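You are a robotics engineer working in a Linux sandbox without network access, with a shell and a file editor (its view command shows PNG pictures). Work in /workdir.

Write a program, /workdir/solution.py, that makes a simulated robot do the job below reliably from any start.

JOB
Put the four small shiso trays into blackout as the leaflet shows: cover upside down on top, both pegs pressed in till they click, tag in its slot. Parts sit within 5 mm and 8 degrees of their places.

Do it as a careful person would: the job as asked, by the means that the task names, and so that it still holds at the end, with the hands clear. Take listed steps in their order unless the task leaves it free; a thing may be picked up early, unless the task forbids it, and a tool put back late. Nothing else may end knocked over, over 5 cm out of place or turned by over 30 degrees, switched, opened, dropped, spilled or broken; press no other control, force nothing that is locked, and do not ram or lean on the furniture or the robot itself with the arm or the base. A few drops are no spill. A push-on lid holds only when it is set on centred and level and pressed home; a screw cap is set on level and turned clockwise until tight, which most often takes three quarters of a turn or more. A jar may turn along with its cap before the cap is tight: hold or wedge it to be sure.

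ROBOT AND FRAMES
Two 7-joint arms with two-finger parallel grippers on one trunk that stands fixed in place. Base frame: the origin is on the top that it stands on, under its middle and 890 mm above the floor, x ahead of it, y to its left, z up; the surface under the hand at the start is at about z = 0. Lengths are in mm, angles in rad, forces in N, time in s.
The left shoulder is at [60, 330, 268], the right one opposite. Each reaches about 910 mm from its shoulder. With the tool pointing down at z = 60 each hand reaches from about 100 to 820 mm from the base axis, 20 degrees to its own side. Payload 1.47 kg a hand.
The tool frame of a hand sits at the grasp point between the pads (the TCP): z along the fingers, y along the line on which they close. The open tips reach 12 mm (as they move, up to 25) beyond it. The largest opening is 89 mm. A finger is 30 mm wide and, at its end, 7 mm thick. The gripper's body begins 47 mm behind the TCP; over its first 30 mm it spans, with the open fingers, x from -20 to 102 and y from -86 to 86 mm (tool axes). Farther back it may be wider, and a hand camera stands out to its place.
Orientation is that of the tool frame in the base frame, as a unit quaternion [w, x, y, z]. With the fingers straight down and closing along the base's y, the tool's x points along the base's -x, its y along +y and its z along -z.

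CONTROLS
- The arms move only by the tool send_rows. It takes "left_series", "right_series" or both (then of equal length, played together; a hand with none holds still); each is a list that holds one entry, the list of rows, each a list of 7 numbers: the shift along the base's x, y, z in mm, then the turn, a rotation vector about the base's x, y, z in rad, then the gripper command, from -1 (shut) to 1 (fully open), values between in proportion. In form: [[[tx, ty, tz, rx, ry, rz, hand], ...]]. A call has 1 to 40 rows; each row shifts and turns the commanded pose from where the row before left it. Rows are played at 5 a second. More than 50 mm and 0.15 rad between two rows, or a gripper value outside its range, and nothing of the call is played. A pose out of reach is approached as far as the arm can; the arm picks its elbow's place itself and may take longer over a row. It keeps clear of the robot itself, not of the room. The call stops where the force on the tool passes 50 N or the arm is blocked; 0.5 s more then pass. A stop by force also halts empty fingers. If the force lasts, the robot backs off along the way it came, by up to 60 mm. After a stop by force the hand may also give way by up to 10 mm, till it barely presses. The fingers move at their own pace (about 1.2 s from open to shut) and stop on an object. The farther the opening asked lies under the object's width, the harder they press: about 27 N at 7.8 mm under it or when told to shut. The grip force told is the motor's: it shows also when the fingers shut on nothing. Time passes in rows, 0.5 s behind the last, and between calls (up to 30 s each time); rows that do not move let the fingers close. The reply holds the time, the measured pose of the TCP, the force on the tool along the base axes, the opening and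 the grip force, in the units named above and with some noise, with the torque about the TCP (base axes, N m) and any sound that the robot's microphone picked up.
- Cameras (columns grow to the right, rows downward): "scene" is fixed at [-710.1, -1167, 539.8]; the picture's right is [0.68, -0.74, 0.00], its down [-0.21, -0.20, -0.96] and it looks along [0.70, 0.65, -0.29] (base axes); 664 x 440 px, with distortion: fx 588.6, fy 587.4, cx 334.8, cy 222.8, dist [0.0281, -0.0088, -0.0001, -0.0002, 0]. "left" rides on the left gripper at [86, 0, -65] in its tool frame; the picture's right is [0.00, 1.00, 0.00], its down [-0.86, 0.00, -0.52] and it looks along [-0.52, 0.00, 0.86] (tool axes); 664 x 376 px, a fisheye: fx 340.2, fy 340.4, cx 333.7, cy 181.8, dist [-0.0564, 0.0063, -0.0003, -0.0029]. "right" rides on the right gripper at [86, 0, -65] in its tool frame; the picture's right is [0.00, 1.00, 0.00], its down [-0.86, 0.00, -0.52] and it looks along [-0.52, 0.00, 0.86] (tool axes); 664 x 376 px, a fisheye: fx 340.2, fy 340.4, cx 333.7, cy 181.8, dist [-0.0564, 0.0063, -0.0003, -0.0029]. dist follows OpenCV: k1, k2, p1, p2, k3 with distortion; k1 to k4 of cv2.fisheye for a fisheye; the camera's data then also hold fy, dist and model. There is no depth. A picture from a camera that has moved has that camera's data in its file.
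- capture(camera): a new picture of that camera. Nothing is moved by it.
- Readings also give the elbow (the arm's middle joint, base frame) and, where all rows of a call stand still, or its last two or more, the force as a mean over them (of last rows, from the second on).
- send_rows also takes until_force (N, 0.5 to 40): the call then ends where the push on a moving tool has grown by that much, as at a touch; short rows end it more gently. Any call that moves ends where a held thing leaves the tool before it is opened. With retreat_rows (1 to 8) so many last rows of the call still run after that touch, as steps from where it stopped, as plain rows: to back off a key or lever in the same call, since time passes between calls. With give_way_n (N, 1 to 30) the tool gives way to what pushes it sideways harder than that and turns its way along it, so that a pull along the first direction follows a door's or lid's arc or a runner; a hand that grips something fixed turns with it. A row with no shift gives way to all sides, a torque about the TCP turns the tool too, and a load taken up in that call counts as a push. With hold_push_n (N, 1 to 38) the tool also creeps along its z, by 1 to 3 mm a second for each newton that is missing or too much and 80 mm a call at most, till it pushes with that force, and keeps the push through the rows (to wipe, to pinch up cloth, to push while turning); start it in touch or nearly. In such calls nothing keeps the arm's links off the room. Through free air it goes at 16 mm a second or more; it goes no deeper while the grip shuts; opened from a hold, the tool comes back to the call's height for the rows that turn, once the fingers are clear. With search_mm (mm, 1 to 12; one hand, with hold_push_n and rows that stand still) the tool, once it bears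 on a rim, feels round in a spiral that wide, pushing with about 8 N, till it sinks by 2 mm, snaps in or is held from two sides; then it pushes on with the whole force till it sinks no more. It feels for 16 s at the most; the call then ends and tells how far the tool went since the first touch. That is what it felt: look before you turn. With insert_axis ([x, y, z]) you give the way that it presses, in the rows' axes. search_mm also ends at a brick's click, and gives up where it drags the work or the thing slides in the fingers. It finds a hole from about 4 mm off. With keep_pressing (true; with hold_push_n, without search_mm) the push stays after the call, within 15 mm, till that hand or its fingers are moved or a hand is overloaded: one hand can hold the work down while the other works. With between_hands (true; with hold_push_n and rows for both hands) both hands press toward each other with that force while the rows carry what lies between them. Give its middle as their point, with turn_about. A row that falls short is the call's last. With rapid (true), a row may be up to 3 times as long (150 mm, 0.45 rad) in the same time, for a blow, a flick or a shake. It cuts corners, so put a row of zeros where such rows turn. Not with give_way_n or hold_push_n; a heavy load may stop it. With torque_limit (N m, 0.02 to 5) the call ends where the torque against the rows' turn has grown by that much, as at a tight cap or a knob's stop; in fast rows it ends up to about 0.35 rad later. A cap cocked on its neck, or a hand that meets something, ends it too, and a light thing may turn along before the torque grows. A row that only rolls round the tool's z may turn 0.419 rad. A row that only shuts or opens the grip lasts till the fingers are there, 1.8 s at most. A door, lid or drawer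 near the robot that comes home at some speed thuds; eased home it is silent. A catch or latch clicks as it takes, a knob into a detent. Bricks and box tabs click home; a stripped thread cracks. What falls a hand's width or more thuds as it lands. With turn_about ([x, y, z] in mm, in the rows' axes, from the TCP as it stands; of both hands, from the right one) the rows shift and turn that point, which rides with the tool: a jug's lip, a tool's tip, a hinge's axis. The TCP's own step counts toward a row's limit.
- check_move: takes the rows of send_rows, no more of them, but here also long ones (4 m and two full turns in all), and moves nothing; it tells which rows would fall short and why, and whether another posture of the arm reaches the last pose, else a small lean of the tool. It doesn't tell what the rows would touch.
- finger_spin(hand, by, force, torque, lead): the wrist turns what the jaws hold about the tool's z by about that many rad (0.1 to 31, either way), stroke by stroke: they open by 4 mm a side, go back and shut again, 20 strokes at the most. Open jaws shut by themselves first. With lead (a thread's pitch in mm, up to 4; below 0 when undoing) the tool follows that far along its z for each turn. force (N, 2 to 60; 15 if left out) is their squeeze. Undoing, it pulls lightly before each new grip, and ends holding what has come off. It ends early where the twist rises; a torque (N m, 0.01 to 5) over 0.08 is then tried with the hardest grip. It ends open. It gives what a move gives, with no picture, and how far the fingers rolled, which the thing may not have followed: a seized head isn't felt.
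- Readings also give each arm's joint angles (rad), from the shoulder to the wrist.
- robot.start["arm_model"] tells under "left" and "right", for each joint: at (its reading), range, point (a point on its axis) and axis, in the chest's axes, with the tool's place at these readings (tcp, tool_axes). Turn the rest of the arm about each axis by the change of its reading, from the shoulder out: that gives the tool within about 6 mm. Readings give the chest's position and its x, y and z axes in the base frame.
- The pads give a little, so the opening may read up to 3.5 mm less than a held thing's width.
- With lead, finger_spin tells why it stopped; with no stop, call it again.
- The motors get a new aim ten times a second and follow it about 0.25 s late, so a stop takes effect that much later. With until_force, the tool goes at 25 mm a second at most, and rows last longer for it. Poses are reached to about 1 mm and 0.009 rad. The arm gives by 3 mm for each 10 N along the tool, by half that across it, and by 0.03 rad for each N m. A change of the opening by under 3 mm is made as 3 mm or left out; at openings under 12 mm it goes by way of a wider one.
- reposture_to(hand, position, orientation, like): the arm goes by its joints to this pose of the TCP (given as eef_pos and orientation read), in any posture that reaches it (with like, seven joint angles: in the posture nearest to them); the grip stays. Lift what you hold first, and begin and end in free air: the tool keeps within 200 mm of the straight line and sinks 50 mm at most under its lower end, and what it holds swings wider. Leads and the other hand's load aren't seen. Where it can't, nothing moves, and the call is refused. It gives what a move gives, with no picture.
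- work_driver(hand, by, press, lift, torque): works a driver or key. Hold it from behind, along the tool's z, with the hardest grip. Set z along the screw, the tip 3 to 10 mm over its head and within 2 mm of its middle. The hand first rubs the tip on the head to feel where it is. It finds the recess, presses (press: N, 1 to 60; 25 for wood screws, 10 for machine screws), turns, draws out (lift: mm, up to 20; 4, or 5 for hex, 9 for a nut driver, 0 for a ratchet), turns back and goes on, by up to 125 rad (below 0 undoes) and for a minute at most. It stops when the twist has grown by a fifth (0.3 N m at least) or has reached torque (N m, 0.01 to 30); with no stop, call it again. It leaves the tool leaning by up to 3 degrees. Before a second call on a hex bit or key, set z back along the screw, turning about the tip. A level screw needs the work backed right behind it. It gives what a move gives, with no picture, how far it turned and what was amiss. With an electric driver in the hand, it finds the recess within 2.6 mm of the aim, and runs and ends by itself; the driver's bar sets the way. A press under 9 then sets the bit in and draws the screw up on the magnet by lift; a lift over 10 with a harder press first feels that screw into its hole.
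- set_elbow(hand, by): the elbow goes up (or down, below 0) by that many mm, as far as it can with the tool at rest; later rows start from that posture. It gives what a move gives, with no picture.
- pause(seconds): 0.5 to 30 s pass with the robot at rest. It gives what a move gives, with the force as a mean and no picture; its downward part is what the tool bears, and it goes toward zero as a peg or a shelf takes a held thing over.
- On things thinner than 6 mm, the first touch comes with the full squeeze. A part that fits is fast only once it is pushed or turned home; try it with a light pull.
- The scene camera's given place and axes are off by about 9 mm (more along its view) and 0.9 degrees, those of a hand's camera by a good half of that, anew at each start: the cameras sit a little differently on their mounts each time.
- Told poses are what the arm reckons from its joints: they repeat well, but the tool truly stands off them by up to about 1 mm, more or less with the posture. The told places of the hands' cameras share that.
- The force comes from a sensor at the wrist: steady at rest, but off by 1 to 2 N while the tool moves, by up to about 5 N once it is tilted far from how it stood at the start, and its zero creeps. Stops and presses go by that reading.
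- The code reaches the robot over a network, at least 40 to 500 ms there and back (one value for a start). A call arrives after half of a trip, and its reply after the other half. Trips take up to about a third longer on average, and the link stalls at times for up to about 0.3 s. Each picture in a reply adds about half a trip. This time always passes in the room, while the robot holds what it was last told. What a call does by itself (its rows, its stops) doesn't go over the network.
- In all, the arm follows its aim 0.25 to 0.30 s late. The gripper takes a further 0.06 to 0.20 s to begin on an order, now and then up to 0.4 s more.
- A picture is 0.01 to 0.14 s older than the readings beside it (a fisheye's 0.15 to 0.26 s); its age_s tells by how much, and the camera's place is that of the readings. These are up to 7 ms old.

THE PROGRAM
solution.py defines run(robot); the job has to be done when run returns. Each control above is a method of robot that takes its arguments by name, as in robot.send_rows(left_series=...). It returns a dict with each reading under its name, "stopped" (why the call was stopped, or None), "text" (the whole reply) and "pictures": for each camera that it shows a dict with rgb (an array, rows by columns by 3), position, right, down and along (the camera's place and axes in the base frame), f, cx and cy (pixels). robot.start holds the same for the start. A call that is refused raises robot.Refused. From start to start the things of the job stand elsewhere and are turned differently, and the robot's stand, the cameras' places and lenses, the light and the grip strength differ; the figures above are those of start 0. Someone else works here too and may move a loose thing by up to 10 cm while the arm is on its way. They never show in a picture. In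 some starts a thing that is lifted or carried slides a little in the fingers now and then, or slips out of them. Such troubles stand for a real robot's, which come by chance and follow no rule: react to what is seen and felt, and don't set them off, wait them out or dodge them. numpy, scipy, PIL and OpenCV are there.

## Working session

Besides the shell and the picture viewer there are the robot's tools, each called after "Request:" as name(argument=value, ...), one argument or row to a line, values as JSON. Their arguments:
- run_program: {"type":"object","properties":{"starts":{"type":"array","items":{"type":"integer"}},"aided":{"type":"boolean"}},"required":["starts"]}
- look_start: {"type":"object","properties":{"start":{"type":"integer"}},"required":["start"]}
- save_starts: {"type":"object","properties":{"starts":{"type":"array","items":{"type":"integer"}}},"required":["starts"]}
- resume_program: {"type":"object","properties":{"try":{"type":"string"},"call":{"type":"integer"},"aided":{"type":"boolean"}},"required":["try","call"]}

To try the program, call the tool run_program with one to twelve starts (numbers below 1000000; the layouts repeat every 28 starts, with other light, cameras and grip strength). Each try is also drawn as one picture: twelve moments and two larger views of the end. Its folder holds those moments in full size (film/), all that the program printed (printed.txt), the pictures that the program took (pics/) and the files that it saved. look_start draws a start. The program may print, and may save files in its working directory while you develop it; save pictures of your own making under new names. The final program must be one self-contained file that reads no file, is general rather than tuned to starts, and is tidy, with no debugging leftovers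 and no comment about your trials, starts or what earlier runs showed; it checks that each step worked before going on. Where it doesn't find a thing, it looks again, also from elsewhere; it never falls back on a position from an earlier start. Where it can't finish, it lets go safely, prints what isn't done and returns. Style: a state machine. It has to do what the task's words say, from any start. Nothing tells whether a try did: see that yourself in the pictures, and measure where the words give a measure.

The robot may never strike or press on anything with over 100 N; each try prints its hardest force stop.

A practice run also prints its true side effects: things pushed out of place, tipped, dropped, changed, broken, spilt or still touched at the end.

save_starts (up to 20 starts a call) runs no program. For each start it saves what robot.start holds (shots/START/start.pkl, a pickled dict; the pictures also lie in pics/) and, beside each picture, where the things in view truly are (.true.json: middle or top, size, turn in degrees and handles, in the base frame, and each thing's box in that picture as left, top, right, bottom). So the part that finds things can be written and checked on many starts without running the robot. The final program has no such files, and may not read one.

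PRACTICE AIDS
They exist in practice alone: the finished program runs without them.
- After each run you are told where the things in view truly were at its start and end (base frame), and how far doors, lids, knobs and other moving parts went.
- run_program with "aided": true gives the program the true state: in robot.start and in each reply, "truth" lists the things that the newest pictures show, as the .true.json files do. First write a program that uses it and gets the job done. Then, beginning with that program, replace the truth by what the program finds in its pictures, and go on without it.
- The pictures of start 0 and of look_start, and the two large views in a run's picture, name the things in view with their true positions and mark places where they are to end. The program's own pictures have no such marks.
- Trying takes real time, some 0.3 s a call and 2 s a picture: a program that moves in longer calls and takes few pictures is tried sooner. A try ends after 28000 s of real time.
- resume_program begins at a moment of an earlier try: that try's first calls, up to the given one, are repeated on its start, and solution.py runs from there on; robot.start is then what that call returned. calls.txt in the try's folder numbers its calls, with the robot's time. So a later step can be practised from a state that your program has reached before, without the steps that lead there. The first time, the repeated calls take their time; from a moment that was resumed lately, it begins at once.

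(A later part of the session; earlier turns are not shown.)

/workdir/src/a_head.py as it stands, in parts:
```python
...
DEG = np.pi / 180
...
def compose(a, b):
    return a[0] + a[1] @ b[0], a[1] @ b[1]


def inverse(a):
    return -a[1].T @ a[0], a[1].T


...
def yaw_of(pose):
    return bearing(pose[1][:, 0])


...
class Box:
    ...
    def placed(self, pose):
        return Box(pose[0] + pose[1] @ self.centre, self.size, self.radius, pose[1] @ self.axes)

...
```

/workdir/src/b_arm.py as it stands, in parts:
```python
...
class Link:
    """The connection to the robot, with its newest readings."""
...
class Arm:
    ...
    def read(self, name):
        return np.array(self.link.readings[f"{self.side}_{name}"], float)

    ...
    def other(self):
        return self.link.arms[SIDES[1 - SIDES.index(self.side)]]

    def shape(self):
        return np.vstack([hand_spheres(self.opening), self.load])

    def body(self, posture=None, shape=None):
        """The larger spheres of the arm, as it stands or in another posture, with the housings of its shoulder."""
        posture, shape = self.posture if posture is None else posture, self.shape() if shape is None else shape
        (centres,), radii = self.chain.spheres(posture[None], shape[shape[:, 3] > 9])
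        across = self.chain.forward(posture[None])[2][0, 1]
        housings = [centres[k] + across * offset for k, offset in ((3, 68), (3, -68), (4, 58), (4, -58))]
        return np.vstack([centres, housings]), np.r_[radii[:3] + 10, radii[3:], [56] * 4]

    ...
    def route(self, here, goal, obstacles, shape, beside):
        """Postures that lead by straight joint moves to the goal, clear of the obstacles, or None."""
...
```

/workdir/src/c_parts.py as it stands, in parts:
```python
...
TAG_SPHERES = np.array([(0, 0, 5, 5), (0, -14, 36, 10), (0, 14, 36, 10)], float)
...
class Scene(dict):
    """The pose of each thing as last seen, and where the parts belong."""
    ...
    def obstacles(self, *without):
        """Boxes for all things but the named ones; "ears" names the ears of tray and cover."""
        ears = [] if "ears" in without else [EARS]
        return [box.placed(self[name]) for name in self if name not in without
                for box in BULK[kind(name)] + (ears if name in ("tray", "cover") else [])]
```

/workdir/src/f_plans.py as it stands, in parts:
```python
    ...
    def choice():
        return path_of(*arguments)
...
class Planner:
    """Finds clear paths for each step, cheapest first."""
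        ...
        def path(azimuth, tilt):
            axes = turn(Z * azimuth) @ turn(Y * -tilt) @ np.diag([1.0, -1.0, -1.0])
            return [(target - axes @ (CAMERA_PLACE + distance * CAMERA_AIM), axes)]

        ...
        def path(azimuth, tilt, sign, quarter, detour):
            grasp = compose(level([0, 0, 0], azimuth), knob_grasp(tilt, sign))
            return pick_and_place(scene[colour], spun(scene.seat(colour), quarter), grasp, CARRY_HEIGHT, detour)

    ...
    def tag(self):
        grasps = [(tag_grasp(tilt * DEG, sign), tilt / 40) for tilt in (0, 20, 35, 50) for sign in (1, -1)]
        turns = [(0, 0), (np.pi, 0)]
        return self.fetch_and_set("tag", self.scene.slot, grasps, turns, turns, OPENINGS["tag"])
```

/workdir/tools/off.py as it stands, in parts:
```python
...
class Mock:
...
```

```bash
cd /workdir && cat tools/truth_eyes.py tools/dev.py tools/mk.sh tools/cam.py tools/cm.py
```

```text
exec_cam=None
def _proj(p,P):
    q=(np.asarray(P,float)-p['position'])@np.array([p['right'],p['down'],p['along']]).T; d=p['dist']
    r=np.hypot(q[...,0],q[...,1])+1e-12; th=np.arctan2(r,q[...,2]); t2=th*th
    td=th*(1+t2*(d[0]+t2*(d[1]+t2*(d[2]+t2*d[3]))))
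    return np.stack([p['f']*q[...,0]/r*td+p['cx'],p['fy']*q[...,1]/r*td+p['cy']],-1)
TRUE_NAME={'tray':'watering','cover':'cover','tag':'crop tag','board':'board','pot':'shiso','peg':'rim peg','leaflet':'leaflet','bottle':'bottle'}
NOISE=0.0
class Eyes:
    def __init__(s,link,scene): s.link,s.scene=link,scene; s.n=0; s.rng=np.random.default_rng(1)
    def survey(s):
        s.scene.update(true_scene(s.link))
    def look(s,arm,names,held):
        s.link.rest(); r=s.link.robot.capture(camera=arm.side); s.n+=1
        pickle.dump(dict(pictures=r['pictures'],truth=r['truth'],state={k:v for k,v in s.link.readings.items() if k not in('truth','pictures')},names=names,held=held,prior=dict(s.scene),asked=arm.asked),open(f'cap_{s.n:03d}.pkl','wb'))
        class L: readings=r
        for n in names:
            old=s.scene[n]; k=kind(n); c=truth(L,TRUE_NAME[k])
            mid={'pot':31.5,'tag':25,'cover':-20,'tray':-20}.get(k,0)
            centre=old[0]+old[1][:,2]*mid
            c=[t for t in c if np.linalg.norm(t['centre']-centre)<250 and not any(m!=n and kind(m)==k and np.linalg.norm((s.scene[m][0]-t['centre'])[:2])<(8 if k=='peg' else 30) for m in s.scene)]
            if not c:
                print('   (not in view)',n); continue
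            t=min(c,key=lambda t:np.linalg.norm(t['centre']-centre)); new=true_pose(t)
            if k=='peg' and t['tilt']>=30:
                p=r['pictures'][arm.side]; hsv=cv2.cvtColor(p['rgb'],cv2.COLOR_RGB2HSV); m=(hsv[...,0]>12)&(hsv[...,0]<35)&(hsv[...,1]>110)
                def cnt(sg):
                    u=_proj(p,[new[0]+new[1][:,2]*sg*a+new[1][:,1]*b for a in (8,11,14) for b in (-7,-6,6,7)]).round().astype(int)
                    return m[u[:,1].clip(0,375),u[:,0].clip(0,663)].sum()
                if cnt(-1)>cnt(1) or cnt(-1)==cnt(1) and new[1][:,2]@old[1][:,2]<0: new=(new[0],turn(Z*np.pi)@new[1])
            elif k=='peg': new=(new[0],old[1] if stands(old) else np.eye(3))
            elif k in('pot','cover','tag') and new[1][2,2]*old[1][2,2]>0:
                per=np.pi/2 if k=='pot' else np.pi; d=rotvec(new[1].T@old[1])[2]; new=spun(new,np.round(d/per)*per)
            new=shifted(new,s.rng.normal(0,NOISE,3)*[1,1,.3])
            print(f'   see {s.n} {n}',t['centre'],t['yaw'],t['tilt'],'change',new[0]-old[0])
            s.scene[n]=new
def traced(job):
    """print every state and call"""
    link=job.link; oc=link.call; cnt=[0]
    def call(name,**k):
        try: return oc(name,**k)
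        finally:
            r=link.readings; h=k.get('hand') or ('left' if 'left_series' in k else 'right')
            extra=[l.replace('the force on the tool changed by as much as was asked; the commanded pose now lies on the row\'s line, as far along as the tool got','TOUCH') for l in r['text'].split('\n') if not l.startswith(('left_','right_','t:','chest','left joints','right joints'))]
            if name!='pause' and (extra or 'until_force' in k or 'hold_push_n' in k or VERBOSE):
                print('     ',name,h,{a:b for a,b in k.items() if a in('until_force','hold_push_n')},r['t'],r[h+'_eef_pos'],'F',r[h+'_wrist_force'],'w',r[h+'_gripper_width'],extra)
    link.call=call
    for nm in ('seat_pot','check_pots','lay_cover','shift_cover','place_peg','shift_peg','peg_to_rack','peg_to_tray','press_peg','insert_tag','check_all','recover','seek','gauge_hang'):
        def wrap_(f,nm=nm):
            def g(*a,**k):
                print('==',nm,job.part,link.readings['t'],*([a[0][0]] if nm in('seek',) else []))
                r=f(*a,**k)
                if nm=='gauge_hang': print('    hang',r)
                return r
            g.__name__=nm; return g
        setattr(job,nm,wrap_(getattr(job,nm)))
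    oe=job.enter
    def enter(plans):
        p=oe(plans); print('   plan',p.arm.side,round(p.cost,1),'tilt',round(np.arccos(min(1,-p.path[min(1,len(p.path)-1)][1][2,2]))/DEG),'args',[np.round(np.array(a,float),2).tolist() for a in getattr(p.choice,'arguments',())][:8]); return p
    job.enter=enter
    return job
VERBOSE=False
def run(robot):
    traced(Job(robot)).run()


# ---- dev helpers
import pickle, time
np.set_printoptions(suppress=True,precision=2,linewidth=200)
def truth(link,name):
    return [t for t in link.readings['truth'] if name in t['name'] and 'trigger' not in t['name']]
def tshow(link,*names):
    for n in names:
        for a in truth(link,n): print('   TRUE',a['name'],a['centre'],a['yaw'],a['tilt'],a['foot_top_z'])
def show(arm,tag=''):
    r=arm.link.readings;h=arm.side
    snd=[l for l in r['text'].split('\n') if 'sound' in l or 'click' in l or 'thud' in l]
    print(tag,h,r['t'],r[h+'_eef_pos'],r['stopped'],'F',r[h+'_wrist_force'],'M',r[h+'_moment'],'w',r[h+'_gripper_width'],r[h+'_finger_force'],'q',np.round(r[h+'_joint angles'],2).tolist(),snd)
_n=[0]
def snap(link,cam,name=None):
    link.call('pause',seconds=.5)
    r=link.robot.capture(camera=cam); r['state']=link.readings; _n[0]+=1
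    pickle.dump(r,open(f'cap_{name or _n[0]}.pkl','wb'))
    if 'truth' in r: link.readings=dict(link.readings,truth=r['truth'])
    return r
def true_pose(t,flipped=False):
    n,c,y=t['name'],np.array(t['centre'],float),t['yaw']*DEG
    if 'watering' in n: return level(c-heading(y-90*DEG)*9+Z*20,y-90*DEG)
    if 'cover' in n: return compose(level(c-Z*20,y-90*DEG),TURNED_OVER) if t['tilt']>90 or flipped else level(c+Z*20,y-90*DEG)
    if 'shiso' in n: return level([c[0],c[1],c[2]-31.5],y)
    if 'tag' in n: return level(c-Z*25,y-90*DEG)
    if 'board' in n: return level([c[0],c[1],8],y+90*DEG)
    if 'leaflet' in n: return level((c-heading(y+90*DEG)*97)*[1,1,0],y+90*DEG)
    if 'bottle' in n: return level(c*[1,1,0],0)
    if 'peg' in n:
        if t['tilt']<30: return level(c,y)
        a=heading(y+90*DEG); return c,np.column_stack([Z,np.cross(a,Z),a])
def true_scene(link):
    s=Scene(); T=lambda n:truth(link,n)
    for k,n in (('tray','watering'),('cover','cover'),('tag','crop tag'),('board','board')): s[k]=true_pose(T(n)[0])
    s.update(zip(PEGS,[true_pose(t) for t in T('rim peg')]))
    s.update(zip(('pink','purple','orange','blue'),sorted([true_pose(t) for t in T('shiso')],key=lambda p:(p[0][0]>380,p[0][1]))))
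    s['leaflet']=true_pose(T('leaflet')[0]); s['bottle']=true_pose(T('bottle')[0])
    return s
#!/bin/bash
# dev build: src + dev helpers + exp.py
cd /workdir; cat src/[a-y]_*.py tools/dev.py ${1:-exp.py} > solution.py; python3 -c "import ast;ast.parse(open('solution.py').read())"
import numpy as np, cv2
def project(p,P):
    P=np.asarray(P,float)-np.asarray(p['position'])
    M=np.array([p['right'],p['down'],p['along']])
    q=P@M.T
    d=p['dist']
    if p['model']=='fisheye':
        r=np.hypot(q[...,0],q[...,1])+1e-12
        th=np.arctan2(r,q[...,2]); t2=th*th
        td=th*(1+t2*(d[0]+t2*(d[1]+t2*(d[2]+t2*d[3]))))
        x,y=q[...,0]/r*td,q[...,1]/r*td
    else:
        x,y=q[...,0]/q[...,2],q[...,1]/q[...,2]; r2=x*x+y*y
        k=1+r2*(d[0]+r2*(d[1]+r2*d[4]))
        x,y=x*k+2*d[2]*x*y+d[3]*(r2+2*x*x),y*k+d[2]*(r2+2*y*y)+2*d[3]*x*y
    return np.stack([p['f']*x+p['cx'],p['fy']*y+p['cy']],-1)
def plane(p,o,u,v,w,h,res):
    a=(np.arange(int(w/res))+.5)*res-w/2; b=(np.arange(int(h/res))+.5)*res-h/2
    P=np.asarray(o,float)+a[None,:,None]*np.asarray(u,float)+b[:,None,None]*np.asarray(v,float)
    m=project(p,P).astype(np.float32)
    return cv2.remap(p['rgb'],m[...,0],m[...,1],cv2.INTER_CUBIC)
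def top(p,x,y,z,w,h,res): return plane(p,[x,y,z],[0,-1,0],[-1,0,0],w,h,res)
import sys,pickle
from PIL import Image, ImageDraw
# usage: cm.py out cols scale run names...
out,cols,sc,run=sys.argv[1],int(sys.argv[2]),float(sys.argv[3]),sys.argv[4]
import glob
run=glob.glob(f'runs/{run}*')[0]
ims=[]
for n in sys.argv[5:]:
    try: r=pickle.load(open(f'{run}/cap_{n}.pkl','rb'))
    except FileNotFoundError: continue
    c,p=list(r['pictures'].items())[0]
    im=Image.fromarray(p['rgb'])
    if c!='scene': im=im.rotate(180)
    im=im.resize((int(im.width*sc),int(im.height*sc)),Image.LANCZOS)
    ImageDraw.Draw(im).text((3,3),n,fill=(255,255,0)); ims.append(im)
w=max(i.width for i in ims);h=max(i.height for i in ims)
W=Image.new('RGB',(w*cols,h*((len(ims)+cols-1)//cols)))
for i,im in enumerate(ims): W.paste(im,(w*(i%cols),h*(i//cols)))
W.save(out)
```

```bash
cd /workdir && cat /tmp/sub.py /tmp/par.sh tools/off.py; ls runs | tail; tail -60 runs/030_start0/printed.txt | cut -c1-260
```

```text
def sub(f,a,b,n=1):
    f='/workdir/src/'+f if '/' not in f else f
    s=open(f).read(); assert s.count(a)>=1,(f,a); open(f,'w').write(s.replace(a,b) if n==0 else s.replace(a,b,n))
def cut(f,a,b,new):
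    """replace from start of a up to start of b"""
    f='/workdir/src/'+f if '/' not in f else f
    s=open(f).read(); i=s.index(a); j=s.index(b,i) if b else len(s); open(f,'w').write(s[:i]+new+s[j:])
#!/bin/bash
# par.sh script args... : runs over 28 layouts on two cpus
export OMP_NUM_THREADS=1
timeout 560 python3 "$@" $(seq 0 2 27) > /tmp/o1.txt 2>&1 &
timeout 560 python3 "$@" $(seq 1 2 27) > /tmp/o2.txt 2>&1
wait
"""offline helpers: library + mock robot"""
import glob,pickle,json
src=''.join(open(f).read() for f in sorted(glob.glob('/workdir/src/[a-y]_*.py')))
exec(src+open('/workdir/tools/dev.py').read())
np.set_printoptions(suppress=True,precision=2,linewidth=200)
class Mock:
    class Refused(Exception): pass
    def __init__(s,k):
        s.start=pickle.load(open(f'/workdir/shots/{k}/start.pkl','rb'))
        T={}
        for f in glob.glob(f'/workdir/shots/{k}/pics/*.true.json'):
            j=json.load(open(f))
            for t in (j if isinstance(j,list) else j['things']): T[(t['name'],tuple(t['centre']))]=t
        s.start['truth']=list(T.values())
024_start3
025_start3
026_start3
027_start11
028_start11
029_start11
030_start0
030_start13
030_start17
030_start8
== insert_tag tag 474.8
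   plan left 1.2 tilt 0 args [0.0, 0.0]
   see 33 tag [182.0, 190.0, 37.0] -90.0 0 change [0. 1. 0.]
      send_rows left {'until_force': 5} 495.9 [181.8, 189.6, 74.7] F [0.4, 0.4, 0.5] w 13.6 []
insert_tag: Unreachable: no clear way for tag
== recover tag 503.8
recover: Unreachable: no clear way for tag
== recover tag 506.9
recover: Unreachable: no clear way for tag
== recover tag 509.6
recover: Unreachable: no clear way for tag
== recover tag 509.6
recover: Unreachable: no clear way for tag
== recover tag 509.6
recover: Unreachable: no clear way for tag
== recover tag 509.6
recover: Unreachable: no clear way for tag
== recover tag 509.6
recover: Unreachable: no clear way for tag
== recover tag 509.6
recover: Unreachable: no clear way for tag
== recover tag 509.6
recover: Unreachable: no clear way for tag
== recover tag 509.6
recover: Unreachable: no clear way for tag
== recover tag 509.6
recover: Unreachable: no clear way for tag
== recover tag 509.6
recover: Unreachable: no clear way for tag
== recover tag 509.6
recover: Unreachable: no clear way for tag
== recover tag 509.6
recover: Unreachable: no clear way for tag
== recover tag 509.6
recover: Unreachable: no clear way for tag
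== recover tag 509.6
recover: Unreachable: no clear way for tag
== recover tag 509.6
recover: Unreachable: no clear way for tag
== recover tag 509.6
recover: Unreachable: no clear way for tag
== recover tag 509.6
recover: Unreachable: no clear way for tag
== recover tag 509.6
recover: Unreachable: no clear way for tag
== recover tag 509.6
recover: Unreachable: no clear way for tag
== recover tag 509.6
recover: Unreachable: no clear way for tag
== recover tag 532.8
recover: Unreachable: no clear way for tag
== recover tag 532.8
recover: Unreachable: no clear way for tag
== recover tag 532.8
recover: Unreachable: no clear way for tag
== recover tag 532.8
recover: Unreachable: no clear way for tag
== recover tag 532.8
recover: Unreachable: no clear way for tag
Not done: tag
```

```bash
cd /workdir && grep -n -A14 "== seek" runs/030_start{13,17,8,0}/printed.txt | cut -c1-420 | sed 's/runs\/030_//; s/\/printed.txt//' | head -190
```

```text
start13:90:== seek peg 1 392.2 [ 158.37 -201.43   87.8 ]
start13-91-      send_rows left {'until_force': 4} 394.1 [158.4, -201.0, 91.6] F [1.0, -1.0, -2.4] w 17.6 ['stopped in row 4 (left hand): TOUCH']
start13-92-      send_rows left {'hold_push_n': 8} 412.0 [157.4, -193.4, 85.6] F [-4.9, -8.1, 7.2] w 17.6 ['the left tool went since the first touch: [-0.7, 7.9, -2.1]']
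start13-93-   see 24 peg 1 [157.0, -193.0, 61.0] -165.0 8 change [-0.21  0.66  3.2 ]
start13-94-== place_peg peg 1 419.5
start13-95-== peg_to_tray peg 1 419.5
start13-96-   plan left 0.5 tilt 1 args [1.0, 3.14]
start13-97-   see 25 peg 1 [157.0, -193.0, 61.0] -165.0 8 change [0. 0. 0.]
start13-98-      send_rows left {'until_force': 5} 435.3 [158.2, -191.8, 88.4] F [0.7, 0.0, -0.4] w 26.0 []
start13-99-   plan left 0.4 tilt 0 args [1.0, 0.0]
start13-100-   see 26 tray [291.0, -186.0, 28.0] 7.0 0 change [-0.69  3.04  0.  ]
start13-101-   see 26 cover [290.0, -176.0, 68.0] -172.0 180 change [0. 3. 0.]
start13-102-   see 26 peg 1 [423.0, -159.0, 126.0] -165.0 3 change [-1.54 -0.6  -0.03]
start13-103-      send_rows left {'until_force': 3} 454.7 [424.2, -156.4, 95.4] F [0.5, 0.1, -0.7] w 17.6 []
start13:104:== seek peg 1 457.9 [ 424.37 -160.19   87.8 ]
start13-105-      send_rows left {'until_force': 4} 460.1 [424.4, -160.2, 91.0] F [1.3, 0.4, -2.7] w 17.6 ['stopped in row 6 (left hand): TOUCH']
start13-106-      send_rows left {'hold_push_n': 8} 478.1 [415.2, -160.1, 84.4] F [4.8, -1.3, 7.7] w 17.2 ['the left tool went since the first touch: [-9.4, 0.4, -3.6]']
start13-107-   see 27 peg 1 [415.0, -160.0, 60.0] -164.0 1 change [1.01 1.19 3.4 ]
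start13-108-== place_peg peg 1 485.8
start13-109-== peg_to_tray peg 1 485.8
start13-110-   plan right 1.0 tilt 1 args [1.0, 3.14]
start13-111-   see 28 peg 1 [415.0, -160.0, 60.0] -164.0 1 change [0. 0. 0.]
start13-112-      send_rows right {'until_force': 5} 511.2 [414.1, -159.3, 87.4] F [0.7, -0.2, -0.1] w 25.6 []
start13-113-   plan right 0.4 tilt 0 args [1.0, 0.0]
start13-114-   see 29 tray [283.0, -187.0, 28.0] 8.0 0 change [-8.16 -1.02  0.  ]
start13-115-   see 29 cover [281.0, -177.0, 68.0] -173.0 180 change [-9. -1.  0.]
start13-116-   see 29 peg 1 [423.0, -161.0, 127.0] -163.0 0 change [ 0.2  -0.44 -0.03]
start13-117-      send_rows right {'until_force': 3} 527.1 [414.0, -160.4, 95.6] F [0.8, -0.2, 0.0] w 17.2 []
start13:118:== seek peg 1 530.3 [ 414.24 -159.     87.7 ]
start13-119-      send_rows right {'until_force': 4} 532.0 [414.7, -159.4, 95.0] F [2.1, -2.7, 0.7] w 17.2 ['stopped in row 4 (right hand): TOUCH']
start13-120-      send_rows right {'hold_push_n': 8} 535.7 [415.2, -160.1, 86.1] F [1.5, -0.2, 1.3] w 17.2 ['the right tool went since the first touch: [0.0, -0.9, -7.9]', 'stopped in row 5 (right hand): it sank and bears again, or is held from two sides; the commanded pose is now the measured one']
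start13-121-   see 30 peg 1 [415.0, -160.0, 59.0] -162.0 0 change [-0.32  0.05  0.6 ]
start13-122-== press_peg peg 1 541.1
start13-123-   plan right 0.1 tilt 0 args [0.0, 0.0, -1.0]
start13-124-      send_rows right {'until_force': 24} 555.0 [418.3, -158.7, 94.2] F [-1.5, -4.2, 21.9] w 0.0 ['heard: snap']
start13-125-   see 31 peg 1 [416.0, -159.0, 54.0] -162.0 0 change [ 1.  1. -5.]
start13-126-== place_peg peg 2 561.7
start13-127-== shift_peg peg 2 561.7
start13-128-   plan right 0.8 tilt 0 args [1.0, 0.0]
start13-129-   see 32 peg 2 [186.0, -4.0, 17.0] -172.0 90 change [0. 0. 0.]
start13-130-      send_rows right {'until_force': 5} 576.9 [187.4, -12.9, 35.9] F [0.6, -0.3, 0.3] w 26.0 []
start13-131-   plan right 1.0 tilt 0 args [1.0, 0.0]
start13-132-      send_rows right {'until_force': 3} 593.7 [275.4, 49.6, 35.3] F [0.8, -0.3, 0.5] w 17.6 ['stopped in row 8 (right hand): TOUCH']
--
start13:152:== seek peg 2 671.1 [ 132.   -184.33   81.84]
start13-153-      send_rows right {'until_force': 4} 673.1 [132.1, -184.7, 85.9] F [2.5, 2.2, -1.8] w 17.6 ['stopped in row 5 (right hand): TOUCH']
start13-154-      send_rows right {'hold_push_n': 8} 691.3 [138.3, -189.2, 77.8] F [5.2, 8.3, 8.1] w 17.6 ['the right tool went since the first touch: [6.2, -4.6, -4.4]']
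start13-155-   see 38 peg 2 [154.0, -201.0, 59.0] 160.0 1 change [-2.21  0.42  2.71]
start13-156-== place_peg peg 2 698.7
start13-157-== peg_to_tray peg 2 698.7
start13-158-   plan left 1.2 tilt 1 args [0.0, 1.05]
start13-159-   see 39 peg 2 [154.0, -201.0, 59.0] 160.0 1 change [0. 0. 0.]
start13-160-      send_rows left {'until_force': 5} 720.4 [153.7, -200.5, 86.8] F [0.8, 0.1, -0.6] w 26.0 []
start13-161-   plan left 0.6 tilt 0 args [0.0, 0.0]
start13-162-   see 40 tray [288.0, -187.0, 28.0] 9.0 0 change [ 3.84 -1.02  0.  ]
start13-163-   see 40 cover [287.0, -179.0, 68.0] -171.0 180 change [ 4. -3.  0.]
start13-164-   see 40 peg 2 [151.0, -196.0, 127.0] 142.0 1 change [ 0.05 -0.14  0.17]
start13-165-      send_rows left {'until_force': 3} 739.0 [154.5, -200.4, 94.2] F [1.8, -0.2, 0.8] w 17.2 []
start13:166:== seek peg 2 742.2 [ 154.19 -198.83   87.5 ]
start13-167-      send_rows left {'until_force': 4} 744.8 [154.1, -198.9, 87.2] F [0.0, -1.1, 4.7] w 17.2 []
start13-168-   see 41 peg 2 [154.0, -199.0, 60.0] 143.0 1 change [-0.05  0.2   0.3 ]
start13-169-== press_peg peg 2 751.1
start13-170-   plan left 0.2 tilt 0 args [0.0, 0.0, 1.0]
start13-171-      send_rows left {'until_force': 24} 765.9 [154.4, -199.9, 96.6] F [0.4, 0.2, -0.4] w 0.0 ['heard: snap', 'stopped in row 19 (left hand): TOUCH']
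start13-172-   see 42 peg 2 [154.0, -200.0, 54.0] 143.0 0 change [ 0. -1. -6.]
start13-173-== insert_tag tag 771.1
start13-174-   plan right 0.8 tilt 0 args [1.0, 3.14]
start13-175-   see 43 tag [187.0, 200.0, 37.0] -90.0 0 change [0. 0. 0.]
start13-176-      send_rows right {'until_force': 5} 797.2 [187.6, 199.6, 74.3] F [0.4, -0.3, 0.5] w 14.0 []
start13-177-   plan right 1.6 tilt 0 args [1.0, 0.0]
start13-178-   see 44 tray [287.0, -187.0, 28.0] 9.0 0 change [-1.  0.  0.]
start13-179-   see 44 tag [308.0, -307.0, 115.0] -171.0 1 change [ 0.23  0.23 -0.59]
start13:180:== seek tag 810.1 [ 305.89 -308.     88.3 ]
start13-181-      send_rows right {'until_force': 4} 815.1 [306.5, -308.3, 88.5] F [0.4, -0.1, 0.9] w 2.8 ['stopped in row 20 (right hand): TOUCH']
start13-182-   see 45 tray [287.0, -187.0, 28.0] 9.0 0 change [0. 0. 0.]
start13-183-   see 45 tag [307.0, -308.0, 51.0] -171.0 0 change [ 0.29 -0.08  0.3 ]
start13-184-== check_all all 820.4
start13-185-   plan left 0.3 tilt 25 args [4.71, 0.44]
start13-186-   see 46 tray [287.0, -187.0, 28.0] 9.0 0 change [0. 0. 0.]
start13-187-   see 46 cover [286.0, -178.0, 68.0] -171.0 180 change [-1.  1.  0.]
start13-188-   see 46 tag [307.0, -308.0, 51.0] -171.0 0 change [0. 0. 0.]
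start13-189-   see 46 peg 1 [418.0, -157.0, 54.0] -161.0 0 change [2. 2. 0.]
start13-190-   see 46 peg 2 [154.0, -200.0, 54.0] 143.0 0 change [0. 0. 0.]
start13-191-The blackout set is complete.
--
start17:72:== seek peg 2 273.6 [200.19 545.62  51.53]
start17-73-      send_rows left {'until_force': 4} 275.8 [201.9, 546.0, 62.5] F [1.2, 2.1, -2.0] w 17.6 ['stopped in row 8 (left hand): TOUCH']
start17-74-      send_rows left {'hold_push_n': 8} 292.3 [206.2, 545.7, 51.8] F [-0.4, 3.9, -1.4] w 17.6 ['the left tool went since the first touch: [4.1, -0.2, -3.8]', 'stopped in row 5 (left hand): it sank and bears again, or is held from two sides; the commanded pose is now the measured one']
start17-75-   see 20 peg 2 [183.0, 546.0, 29.0] 168.0 0 change [-1.99  0.36 -2.83]
start17-76-== place_peg peg 1 296.8
start17-77-== peg_to_tray peg 1 296.8
start17-78-   plan left 2.1 tilt 46 args [5.0, 5.76]
start17-79-   see 21 peg 2 [183.0, 546.0, 29.0] 168.0 0 change [0. 0. 0.]
start17-80-      send_rows left {'until_force': 5} 308.1 [194.8, 538.9, 60.4] F [-0.8, 2.6, -1.1] w 25.9 []
start17-81-   plan left 2.5 tilt 45 args [5.0, 1.4]
start17-82-   see 22 tray [286.0, 259.0, 28.0] 1.0 0 change [0. 0. 0.]
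start17-83-   see 22 cover [286.0, 244.0, 70.0] -170.0 179 change [0. 0. 0.]
start17-84-   see 22 peg 2 [152.0, 267.0, 127.0] 101.0 1 change [0.06 1.46 0.06]
start17-85-      send_rows left {'until_force': 3} 323.5 [151.7, 207.1, 99.4] F [0.0, 0.8, 1.5] w 17.6 []
start17:86:== seek peg 2 327.7 [149.88 252.05  90.84]
start17-87-      send_rows left {'until_force': 4} 329.1 [149.5, 251.9, 97.2] F [0.7, 1.0, 3.3] w 17.6 ['stopped in row 4 (left hand): TOUCH']
start17-88-      send_rows left {'hold_push_n': 8} 332.2 [149.4, 251.5, 90.4] F [0.1, 1.1, 2.9] w 17.6 ['the left tool went since the first touch: [0.0, -0.3, -5.9]', 'stopped in row 5 (left hand): it sank and bears again, or is held from two sides; the commanded pose is now the measured one']
start17-89-   see 23 peg 2 [152.0, 265.0, 59.0] 101.0 0 change [ 0.47 -0.45 -0.72]
start17-90-== press_peg peg 2 336.5
start17-91-   plan left 3.3 tilt 40 args [1.57, 0.7, -1.0]
start17-92-      send_rows left {'until_force': 24} 348.9 [152.6, 260.3, 100.3] F [-0.2, 1.3, 4.3] w 0.0 ['heard: snap', 'stopped in row 17 (left hand): TOUCH']
start17-93-   see 24 peg 2 [152.0, 265.0, 54.0] 101.0 0 change [ 0.  0. -5.]
start17-94-== place_peg peg 1 353.2
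start17-95-== shift_peg peg 1 353.2
start17-96-   plan left 2.1 tilt 0 args [6.0, 0.0]
start17-97-   see 25 peg 1 [171.0, 584.0, 17.0] -125.0 90 change [-1.  0.  0.]
start17-98-      send_rows left {'until_force': 5} 371.8 [175.1, 592.2, 35.9] F [0.2, -0.1, 0.2] w 45.7 []
start17-99-   plan left 0.6 tilt 0 args [6.0, 0.0]
start17-100-      send_rows left {'until_force': 3} 387.3 [338.9, -21.1, 35.5] F [-0.2, 0.4, 0.7] w 35.6 ['stopped in row 8 (left hand): TOUCH']
--
start17:128:== seek peg 1 490.9 [428.76 286.96  83.6 ]
start17-129-      send_rows left {'until_force': 4} 493.3 [428.7, 286.6, 83.5] F [0.7, 1.4, -0.9] w 17.6 ['stopped in row 8 (left hand): TOUCH']
start17-130-   see 33 peg 1 [420.0, 270.0, 60.0] 70.0 1 change [0.16 0.11 0.07]
start17-131-== press_peg peg 1 497.6
start17-132-   plan left 0.2 tilt 0 args [0.52, 0.0, -1.0]
start17-133-      send_rows left {'until_force': 24} 511.8 [424.4, 269.4, 94.3] F [-2.6, 1.1, 23.1] w 0.0 ['heard: snap']
start17-134-   see 34 peg 1 [421.0, 270.0, 54.0] 70.0 0 change [ 1.  0. -6.]
start17-135-== insert_tag tag 517.2
start17-136-   plan left 0.5 tilt 0 args [1.0, 0.0]
start17-137-   see 35 tag [184.0, 631.0, 37.0] -91.0 0 change [0. 0. 0.]
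start17-138-      send_rows left {'until_force': 5} 534.1 [184.0, 631.1, 73.6] F [0.2, 0.2, 0.3] w 14.0 []
start17-139-   plan left 0.6 tilt 0 args [1.0, 0.0]
start17-140-   see 36 tray [287.0, 259.0, 28.0] 1.0 0 change [1. 0. 0.]
start17-141-   see 36 tag [289.0, 137.0, 116.0] 1.0 0 change [ 0.37 -0.38  0.61]
start17:142:== seek tag 551.1 [288.63 137.42  87.1 ]
start17-143-      send_rows left {'until_force': 4} 555.5 [288.9, 136.9, 88.0] F [0.0, 0.2, 0.4] w 2.9 ['stopped in row 18 (left hand): TOUCH']
start17-144-   see 37 tray [287.0, 259.0, 28.0] 1.0 0 change [0. 0. 0.]
start17-145-   see 37 tag [289.0, 137.0, 51.0] 2.0 0 change [-0.53  0.49 -0.4 ]
start17-146-== check_all all 559.7
start17-147-   plan left 0.3 tilt 25 args [1.57, 0.44]
start17-148-   see 38 tray [287.0, 259.0, 28.0] 1.0 0 change [0. 0. 0.]
start17-149-   see 38 cover [287.0, 268.0, 68.0] -179.0 180 change [ 0. -1.  0.]
start17-150-   see 38 tag [289.0, 137.0, 51.0] 2.0 0 change [0. 0. 0.]
start17-151-   see 38 peg 1 [421.0, 270.0, 54.0] 70.0 0 change [0. 0. 0.]
start17-152-   see 38 peg 2 [153.0, 265.0, 54.0] 103.0 0 change [1. 0. 0.]
start17-153-The blackout set is complete.
--
start8:111:== seek peg 1 463.6 [ 333.6  -368.52   79.98]
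start8-112-      send_rows right {'until_force': 4} 465.2 [333.5, -368.1, 84.5] F [1.1, 0.2, -1.5] w 17.6 ['stopped in row 4 (right hand): TOUCH']
start8-113-      send_rows right {'hold_push_n': 8} 483.0 [333.1, -369.3, 75.7] F [-2.6, 4.3, 8.0] w 17.6 ['the right tool went since the first touch: [-0.4, -0.9, -4.7]']
start8-114-   see 29 peg 1 [331.0, -344.0, 59.0] -79.0 0 change [-0.34  4.36  2.77]
start8-115-== press_peg peg 1 488.3
start8-116-   plan right 0.6 tilt 0 args [-1.57, 0.0, 1.0]
start8-117-      send_rows right {'until_force': 24} 503.0 [333.2, -348.0, 96.4] F [-0.4, 0.8, 1.7] w 0.0 ['heard: snap', 'stopped in row 19 (right hand): TOUCH']
start8-118-   see 30 peg 1 [331.0, -345.0, 54.0] -78.0 0 change [ 0. -1. -5.]
start8-119-== place_peg peg 2 507.5
start8-120-== shift_peg peg 2 507.5
start8-121-   plan right 0.7 tilt 0 args [0.0, 0.0]
start8-122-   see 31 peg 2 [191.0, -12.0, 17.0] -62.0 90 change [0. 0. 0.]
start8-123-      send_rows right {'until_force': 5} 524.3 [190.9, -11.6, 34.4] F [0.3, 0.2, 0.0] w 44.4 []
start8-124-   plan right 0.8 tilt 0 args [0.0, 0.0]
start8-125-      send_rows right {'until_force': 3} 537.7 [268.5, 6.1, 34.0] F [0.1, 0.1, 0.7] w 36.1 ['stopped in row 8 (right hand): TOUCH']
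--
start8:137:== seek peg 2 586.2 [331.27 -54.3   79.99]
start8-138-      send_rows right {'until_force': 4} 588.5 [331.4, -53.3, 80.7] F [0.8, 0.8, 1.3] w 17.6 ['stopped in row 8 (right hand): TOUCH']
start8-139-   see 35 peg 2 [332.0, -76.0, 61.0] 99.0 3 change [-0.02 -0.97  0.26]
start8-140-== press_peg peg 2 593.4
start8-141-   plan right 0.2 tilt 0 args [-1.05, 0.0, -1.0]
start8-142-      send_rows right {'until_force': 24} 606.9 [336.3, -72.7, 101.8] F [-0.4, -0.5, 2.9] w 0.0 ['stopped in row 19 (right hand): TOUCH']
start8-143-      send_rows right {'until_force': 27} 612.5 [333.2, -72.2, 94.7] F [-6.6, -1.6, 22.4] w 0.0 ['heard: snap']
start8-144-   see 36 peg 2 [333.0, -76.0, 54.0] 99.0 0 change [ 1.  0. -7.]
start8-145-== insert_tag tag 618.4
start8-146-   plan right 1.0 tilt 20 args [3.0, 3.14]
start8-147-   see 37 tag [179.0, 166.0, 37.0] -90.0 0 change [0. 0. 0.]
start8-148-      send_rows right {'until_force': 5} 631.1 [179.1, 170.3, 78.1] F [0.4, 0.7, 0.4] w 14.1 []
start8-149-   plan right 1.2 tilt 20 args [3.0, 3.14]
start8-150-   see 38 tray [324.0, -210.0, 28.0] -90.0 0 change [1. 0. 0.]
start8-151-   see 38 tag [201.0, -210.0, 115.0] -90.0 1 change [-0.04  0.27 -0.16]
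start8:152:== seek tag 645.3 [ 201.7 -205.6   91.6]
start8-153-      send_rows right {'until_force': 4} 647.1 [202.5, -205.3, 113.6] F [0.4, 0.9, 0.7] w 2.9 ['stopped in row 5 (right hand): TOUCH']
start8-154-      send_rows right {'hold_push_n': 8} 667.1 [202.3, -208.7, 91.1] F [-1.5, 2.8, 5.4] w 2.9 ['the right tool went since the first touch: [-0.2, -3.9, -0.7]']
start8-155-   see 39 tray [324.0, -212.0, 28.0] -90.0 0 change [ 0. -2.  0.]
start8-156-   see 39 tag [202.0, -213.0, 51.0] -89.0 0 change [-0.64 -0.16  1.02]
start8-157-== check_all all 672.4
start8-158-   plan right 0.3 tilt 25 args [1.57, 0.44]
start8-159-   see 40 tray [324.0, -212.0, 28.0] -90.0 0 change [0. 0. 0.]
start8-160-   see 40 cover [333.0, -212.0, 68.0] 90.0 180 change [ 3. -1.  0.]
start8-161-   see 40 tag [202.0, -213.0, 51.0] -89.0 0 change [0. 0. 0.]
start8-162-   see 40 peg 1 [334.0, -346.0, 54.0] -78.0 0 change [ 3. -1.  0.]
start8-163-   see 40 peg 2 [332.0, -78.0, 54.0] 100.0 0 change [-1. -2.  0.]
start8-164-The blackout set is complete.
--
start0:87:== seek peg 1 286.8 [328.11 -36.97  80.31]
start0-88-      send_rows right {'until_force': 4} 288.3 [326.8, -37.0, 84.5] F [0.3, 0.6, -2.0] w 17.5 ['stopped in row 4 (right hand): TOUCH']
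start0-89-      send_rows right {'hold_push_n': 8} 305.8 [325.9, -31.1, 75.3] F [-8.5, -2.0, 10.5] w 17.5 ['the right tool went since the first touch: [-1.0, 5.9, -5.2]']
```

```bash
cd /workdir && tail -32 runs/030_start0/calls.txt | cut -c1-330; ls runs/030_start0 | head -60
```

```text
259 456.8 s pause
260 457.0 s capture
261 458.2 s reposture_to
262 459.9 s send_rows
263 461.6 s reposture_to
264 462.8 s send_rows
265 464.7 s send_rows
266 466.0 s send_rows
267 470.6 s send_rows
268 471.9 s send_rows
269 473.6 s send_rows
270 474.8 s pause
271 474.9 s capture
272 478.6 s reposture_to
273 480.5 s send_rows
274 483.5 s reposture_to
275 485.6 s reposture_to
276 488.5 s reposture_to
277 489.8 s send_rows
278 491.0 s pause
279 491.1 s capture
280 492.7 s send_rows
281 494.1 s send_rows
282 495.9 s send_rows
283 497.9 s send_rows
284 500.0 s send_rows
285 501.6 s reposture_to
286 502.7 s reposture_to
287 503.8 s reposture_to
288 506.9 s reposture_to
289 509.6 s reposture_to
290 532.8 s reposture_to
calls.txt
cap_001.pkl
cap_002.pkl
cap_003.pkl
cap_004.pkl
cap_005.pkl
cap_006.pkl
cap_007.pkl
cap_008.pkl
cap_009.pkl
cap_010.pkl
cap_011.pkl
cap_012.pkl
cap_013.pkl
cap_014.pkl
cap_015.pkl
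cap_016.pkl
cap_017.pkl
cap_018.pkl
cap_019.pkl
cap_020.pkl
cap_021.pkl
cap_022.pkl
cap_023.pkl
cap_024.pkl
cap_025.pkl
cap_026.pkl
cap_027.pkl
cap_028.pkl
cap_029.pkl
cap_030.pkl
cap_031.pkl
cap_032.pkl
cap_033.pkl
film
film.png
pics
printed.txt
solution.py
```

```bash
cd /workdir && cat > /tmp/t11.py <<'E'
exec(open('/workdir/tools/off.py').read())
c=pickle.load(open('/workdir/runs/030_start0/cap_033.pkl','rb'))
link=Link(Mock(0)); link.readings=c['state']; scene=Scene(c['prior'])
pl=Planner(link,scene); pairs=pl.tag()
print({k:(v[0],round(yaw_of(v)/DEG)) for k,v in scene.items()})
print(link.arms['left'].posture, link.arms['right'].posture)
for a,b in pairs[:8]:
    print(a.arm.side,round(a.cost,1),round(b.cost,1),a.choice.arguments,b.choice.arguments,a.exit,b.entry,b.path[0][0])
    arm=a.arm; arm.load=placed(TAG_SPHERES,compose(inverse(a.path[1]),scene['tag']))
    print('   ',arm.route(a.exit,b.entry,scene.obstacles('tag'),arm.shape(),arm.other.body()))
E
python3 /tmp/t11.py
```

```text
{'tray': (array([ 334.  , -192.16,   48.  ]), 179), 'cover': (array([ 331., -191.,   48.]), 179), 'tag': (array([182., 189.,  12.]), -180), 'board': (array([ 319., -211.,    8.]), 0), 'peg 1': (array([335., -58.,  54.]), 110), 'peg 2': (array([ 328., -326.,   54.]), -89), 'pink': (array([ 387.83, -247.91,   14.  ]), 179), 'purple': (array([ 389.75, -138.32,   14.  ]), 179), 'orange': (array([ 280.16, -136.41,   14.  ]), 179), 'blue': (array([ 278.25, -245.99,   14.  ]), 179), 'leaflet': (array([ 498.01, -201.31,    0.  ]), -1), 'bottle': (array([239., 363.,   0.]), 0)}
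[ 2.02 -0.58 -0.83  2.68  2.62 -0.94  0.03] [ 0.59 -0.73 -1.31  1.7  -0.68  1.59 -1.21]
left 0.6 1.2 (1, 3.141592653589793) (1, 0) [ 2.05 -0.6  -0.84  2.69  2.6  -0.95  0.06] [ 0.77  0.36  0.6   1.87 -0.24  0.98 -0.12] [ 203.02 -189.87  152.71]
    [array([ 0.77,  0.36,  0.6 ,  1.87, -0.24,  0.98, -0.12])]
left 0.6 1.3 (1, 3.141592653589793) (1, 0) [ 2.05 -0.6  -0.84  2.69  2.6  -0.95  0.06] [ 0.69  0.38  0.68  1.87 -0.28  0.99 -0.09] [ 203.02 -189.87  152.71]
    [array([ 0.69,  0.38,  0.68,  1.87, -0.28,  0.99, -0.09])]
left 0.7 1.2 (1, 3.141592653589793) (1, 0) [ 2.17 -0.69 -0.9   2.71  2.51 -1.01  0.19] [ 0.77  0.36  0.6   1.87 -0.24  0.98 -0.12] [ 203.02 -189.87  152.71]
    [array([ 0.77,  0.36,  0.6 ,  1.87, -0.24,  0.98, -0.12])]
left 0.7 1.3 (1, 3.141592653589793) (1, 0) [ 2.17 -0.69 -0.9   2.71  2.51 -1.01  0.19] [ 0.69  0.38  0.68  1.87 -0.28  0.99 -0.09] [ 203.02 -189.87  152.71]
    [array([ 1.25, -0.22,  0.14,  2.31,  0.89,  0.38,  0.02]), array([ 0.69,  0.38,  0.68,  1.87, -0.28,  0.99, -0.09])]
right 0.3 1.7 (0, 0) (0, 3.141592653589793) [ 1.45  0.31 -0.12  1.92  0.05  0.92 -0.26] [-0.33 -0.51  0.81  2.61 -2.69 -0.95 -1.41] [ 203.02 -189.87  152.71]
    [array([ 0.79, -0.24,  0.33,  1.86, -1.04,  0.42, -0.82]), array([-0.33, -0.51,  0.81,  2.61, -2.69, -0.95, -1.41])]
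right 0.4 1.7 (0, 0) (0, 3.141592653589793) [ 1.16  0.31  0.2   1.92 -0.08  0.92 -0.18] [-0.33 -0.51  0.81  2.61 -2.69 -0.95 -1.41] [ 203.02 -189.87  152.71]
    [array([ 0.84,  0.  ,  0.04,  2.12, -0.44,  0.64, -0.32]), array([-0.33, -0.51,  0.81,  2.61, -2.69, -0.95, -1.41])]
right 0.4 1.7 (0, 0) (0, 3.141592653589793) [ 1.88  0.36 -0.59  1.91  0.25  0.94 -0.4 ] [-0.33 -0.51  0.81  2.61 -2.69 -0.95 -1.41] [ 203.02 -189.87  152.71]
    [array([ 1.2 , -0.36, -0.14,  2.11, -0.86,  0.06, -0.55]), array([-0.33, -0.51,  0.81,  2.61, -2.69, -0.95, -1.41])]
left 0.6 1.6 (1, 3.141592653589793) (1, 0) [ 2.05 -0.6  -0.84  2.69  2.6  -0.95  0.06] [ 0.39  0.55  1.07  1.85 -0.55  1.07  0.08] [ 203.02 -189.87  152.71]
    [array([ 1.54, -0.36, -0.33,  2.61,  1.65, -0.5 , -0.05]), array([ 0.39,  0.55,  1.07,  1.85, -0.55,  1.07,  0.08])]
```

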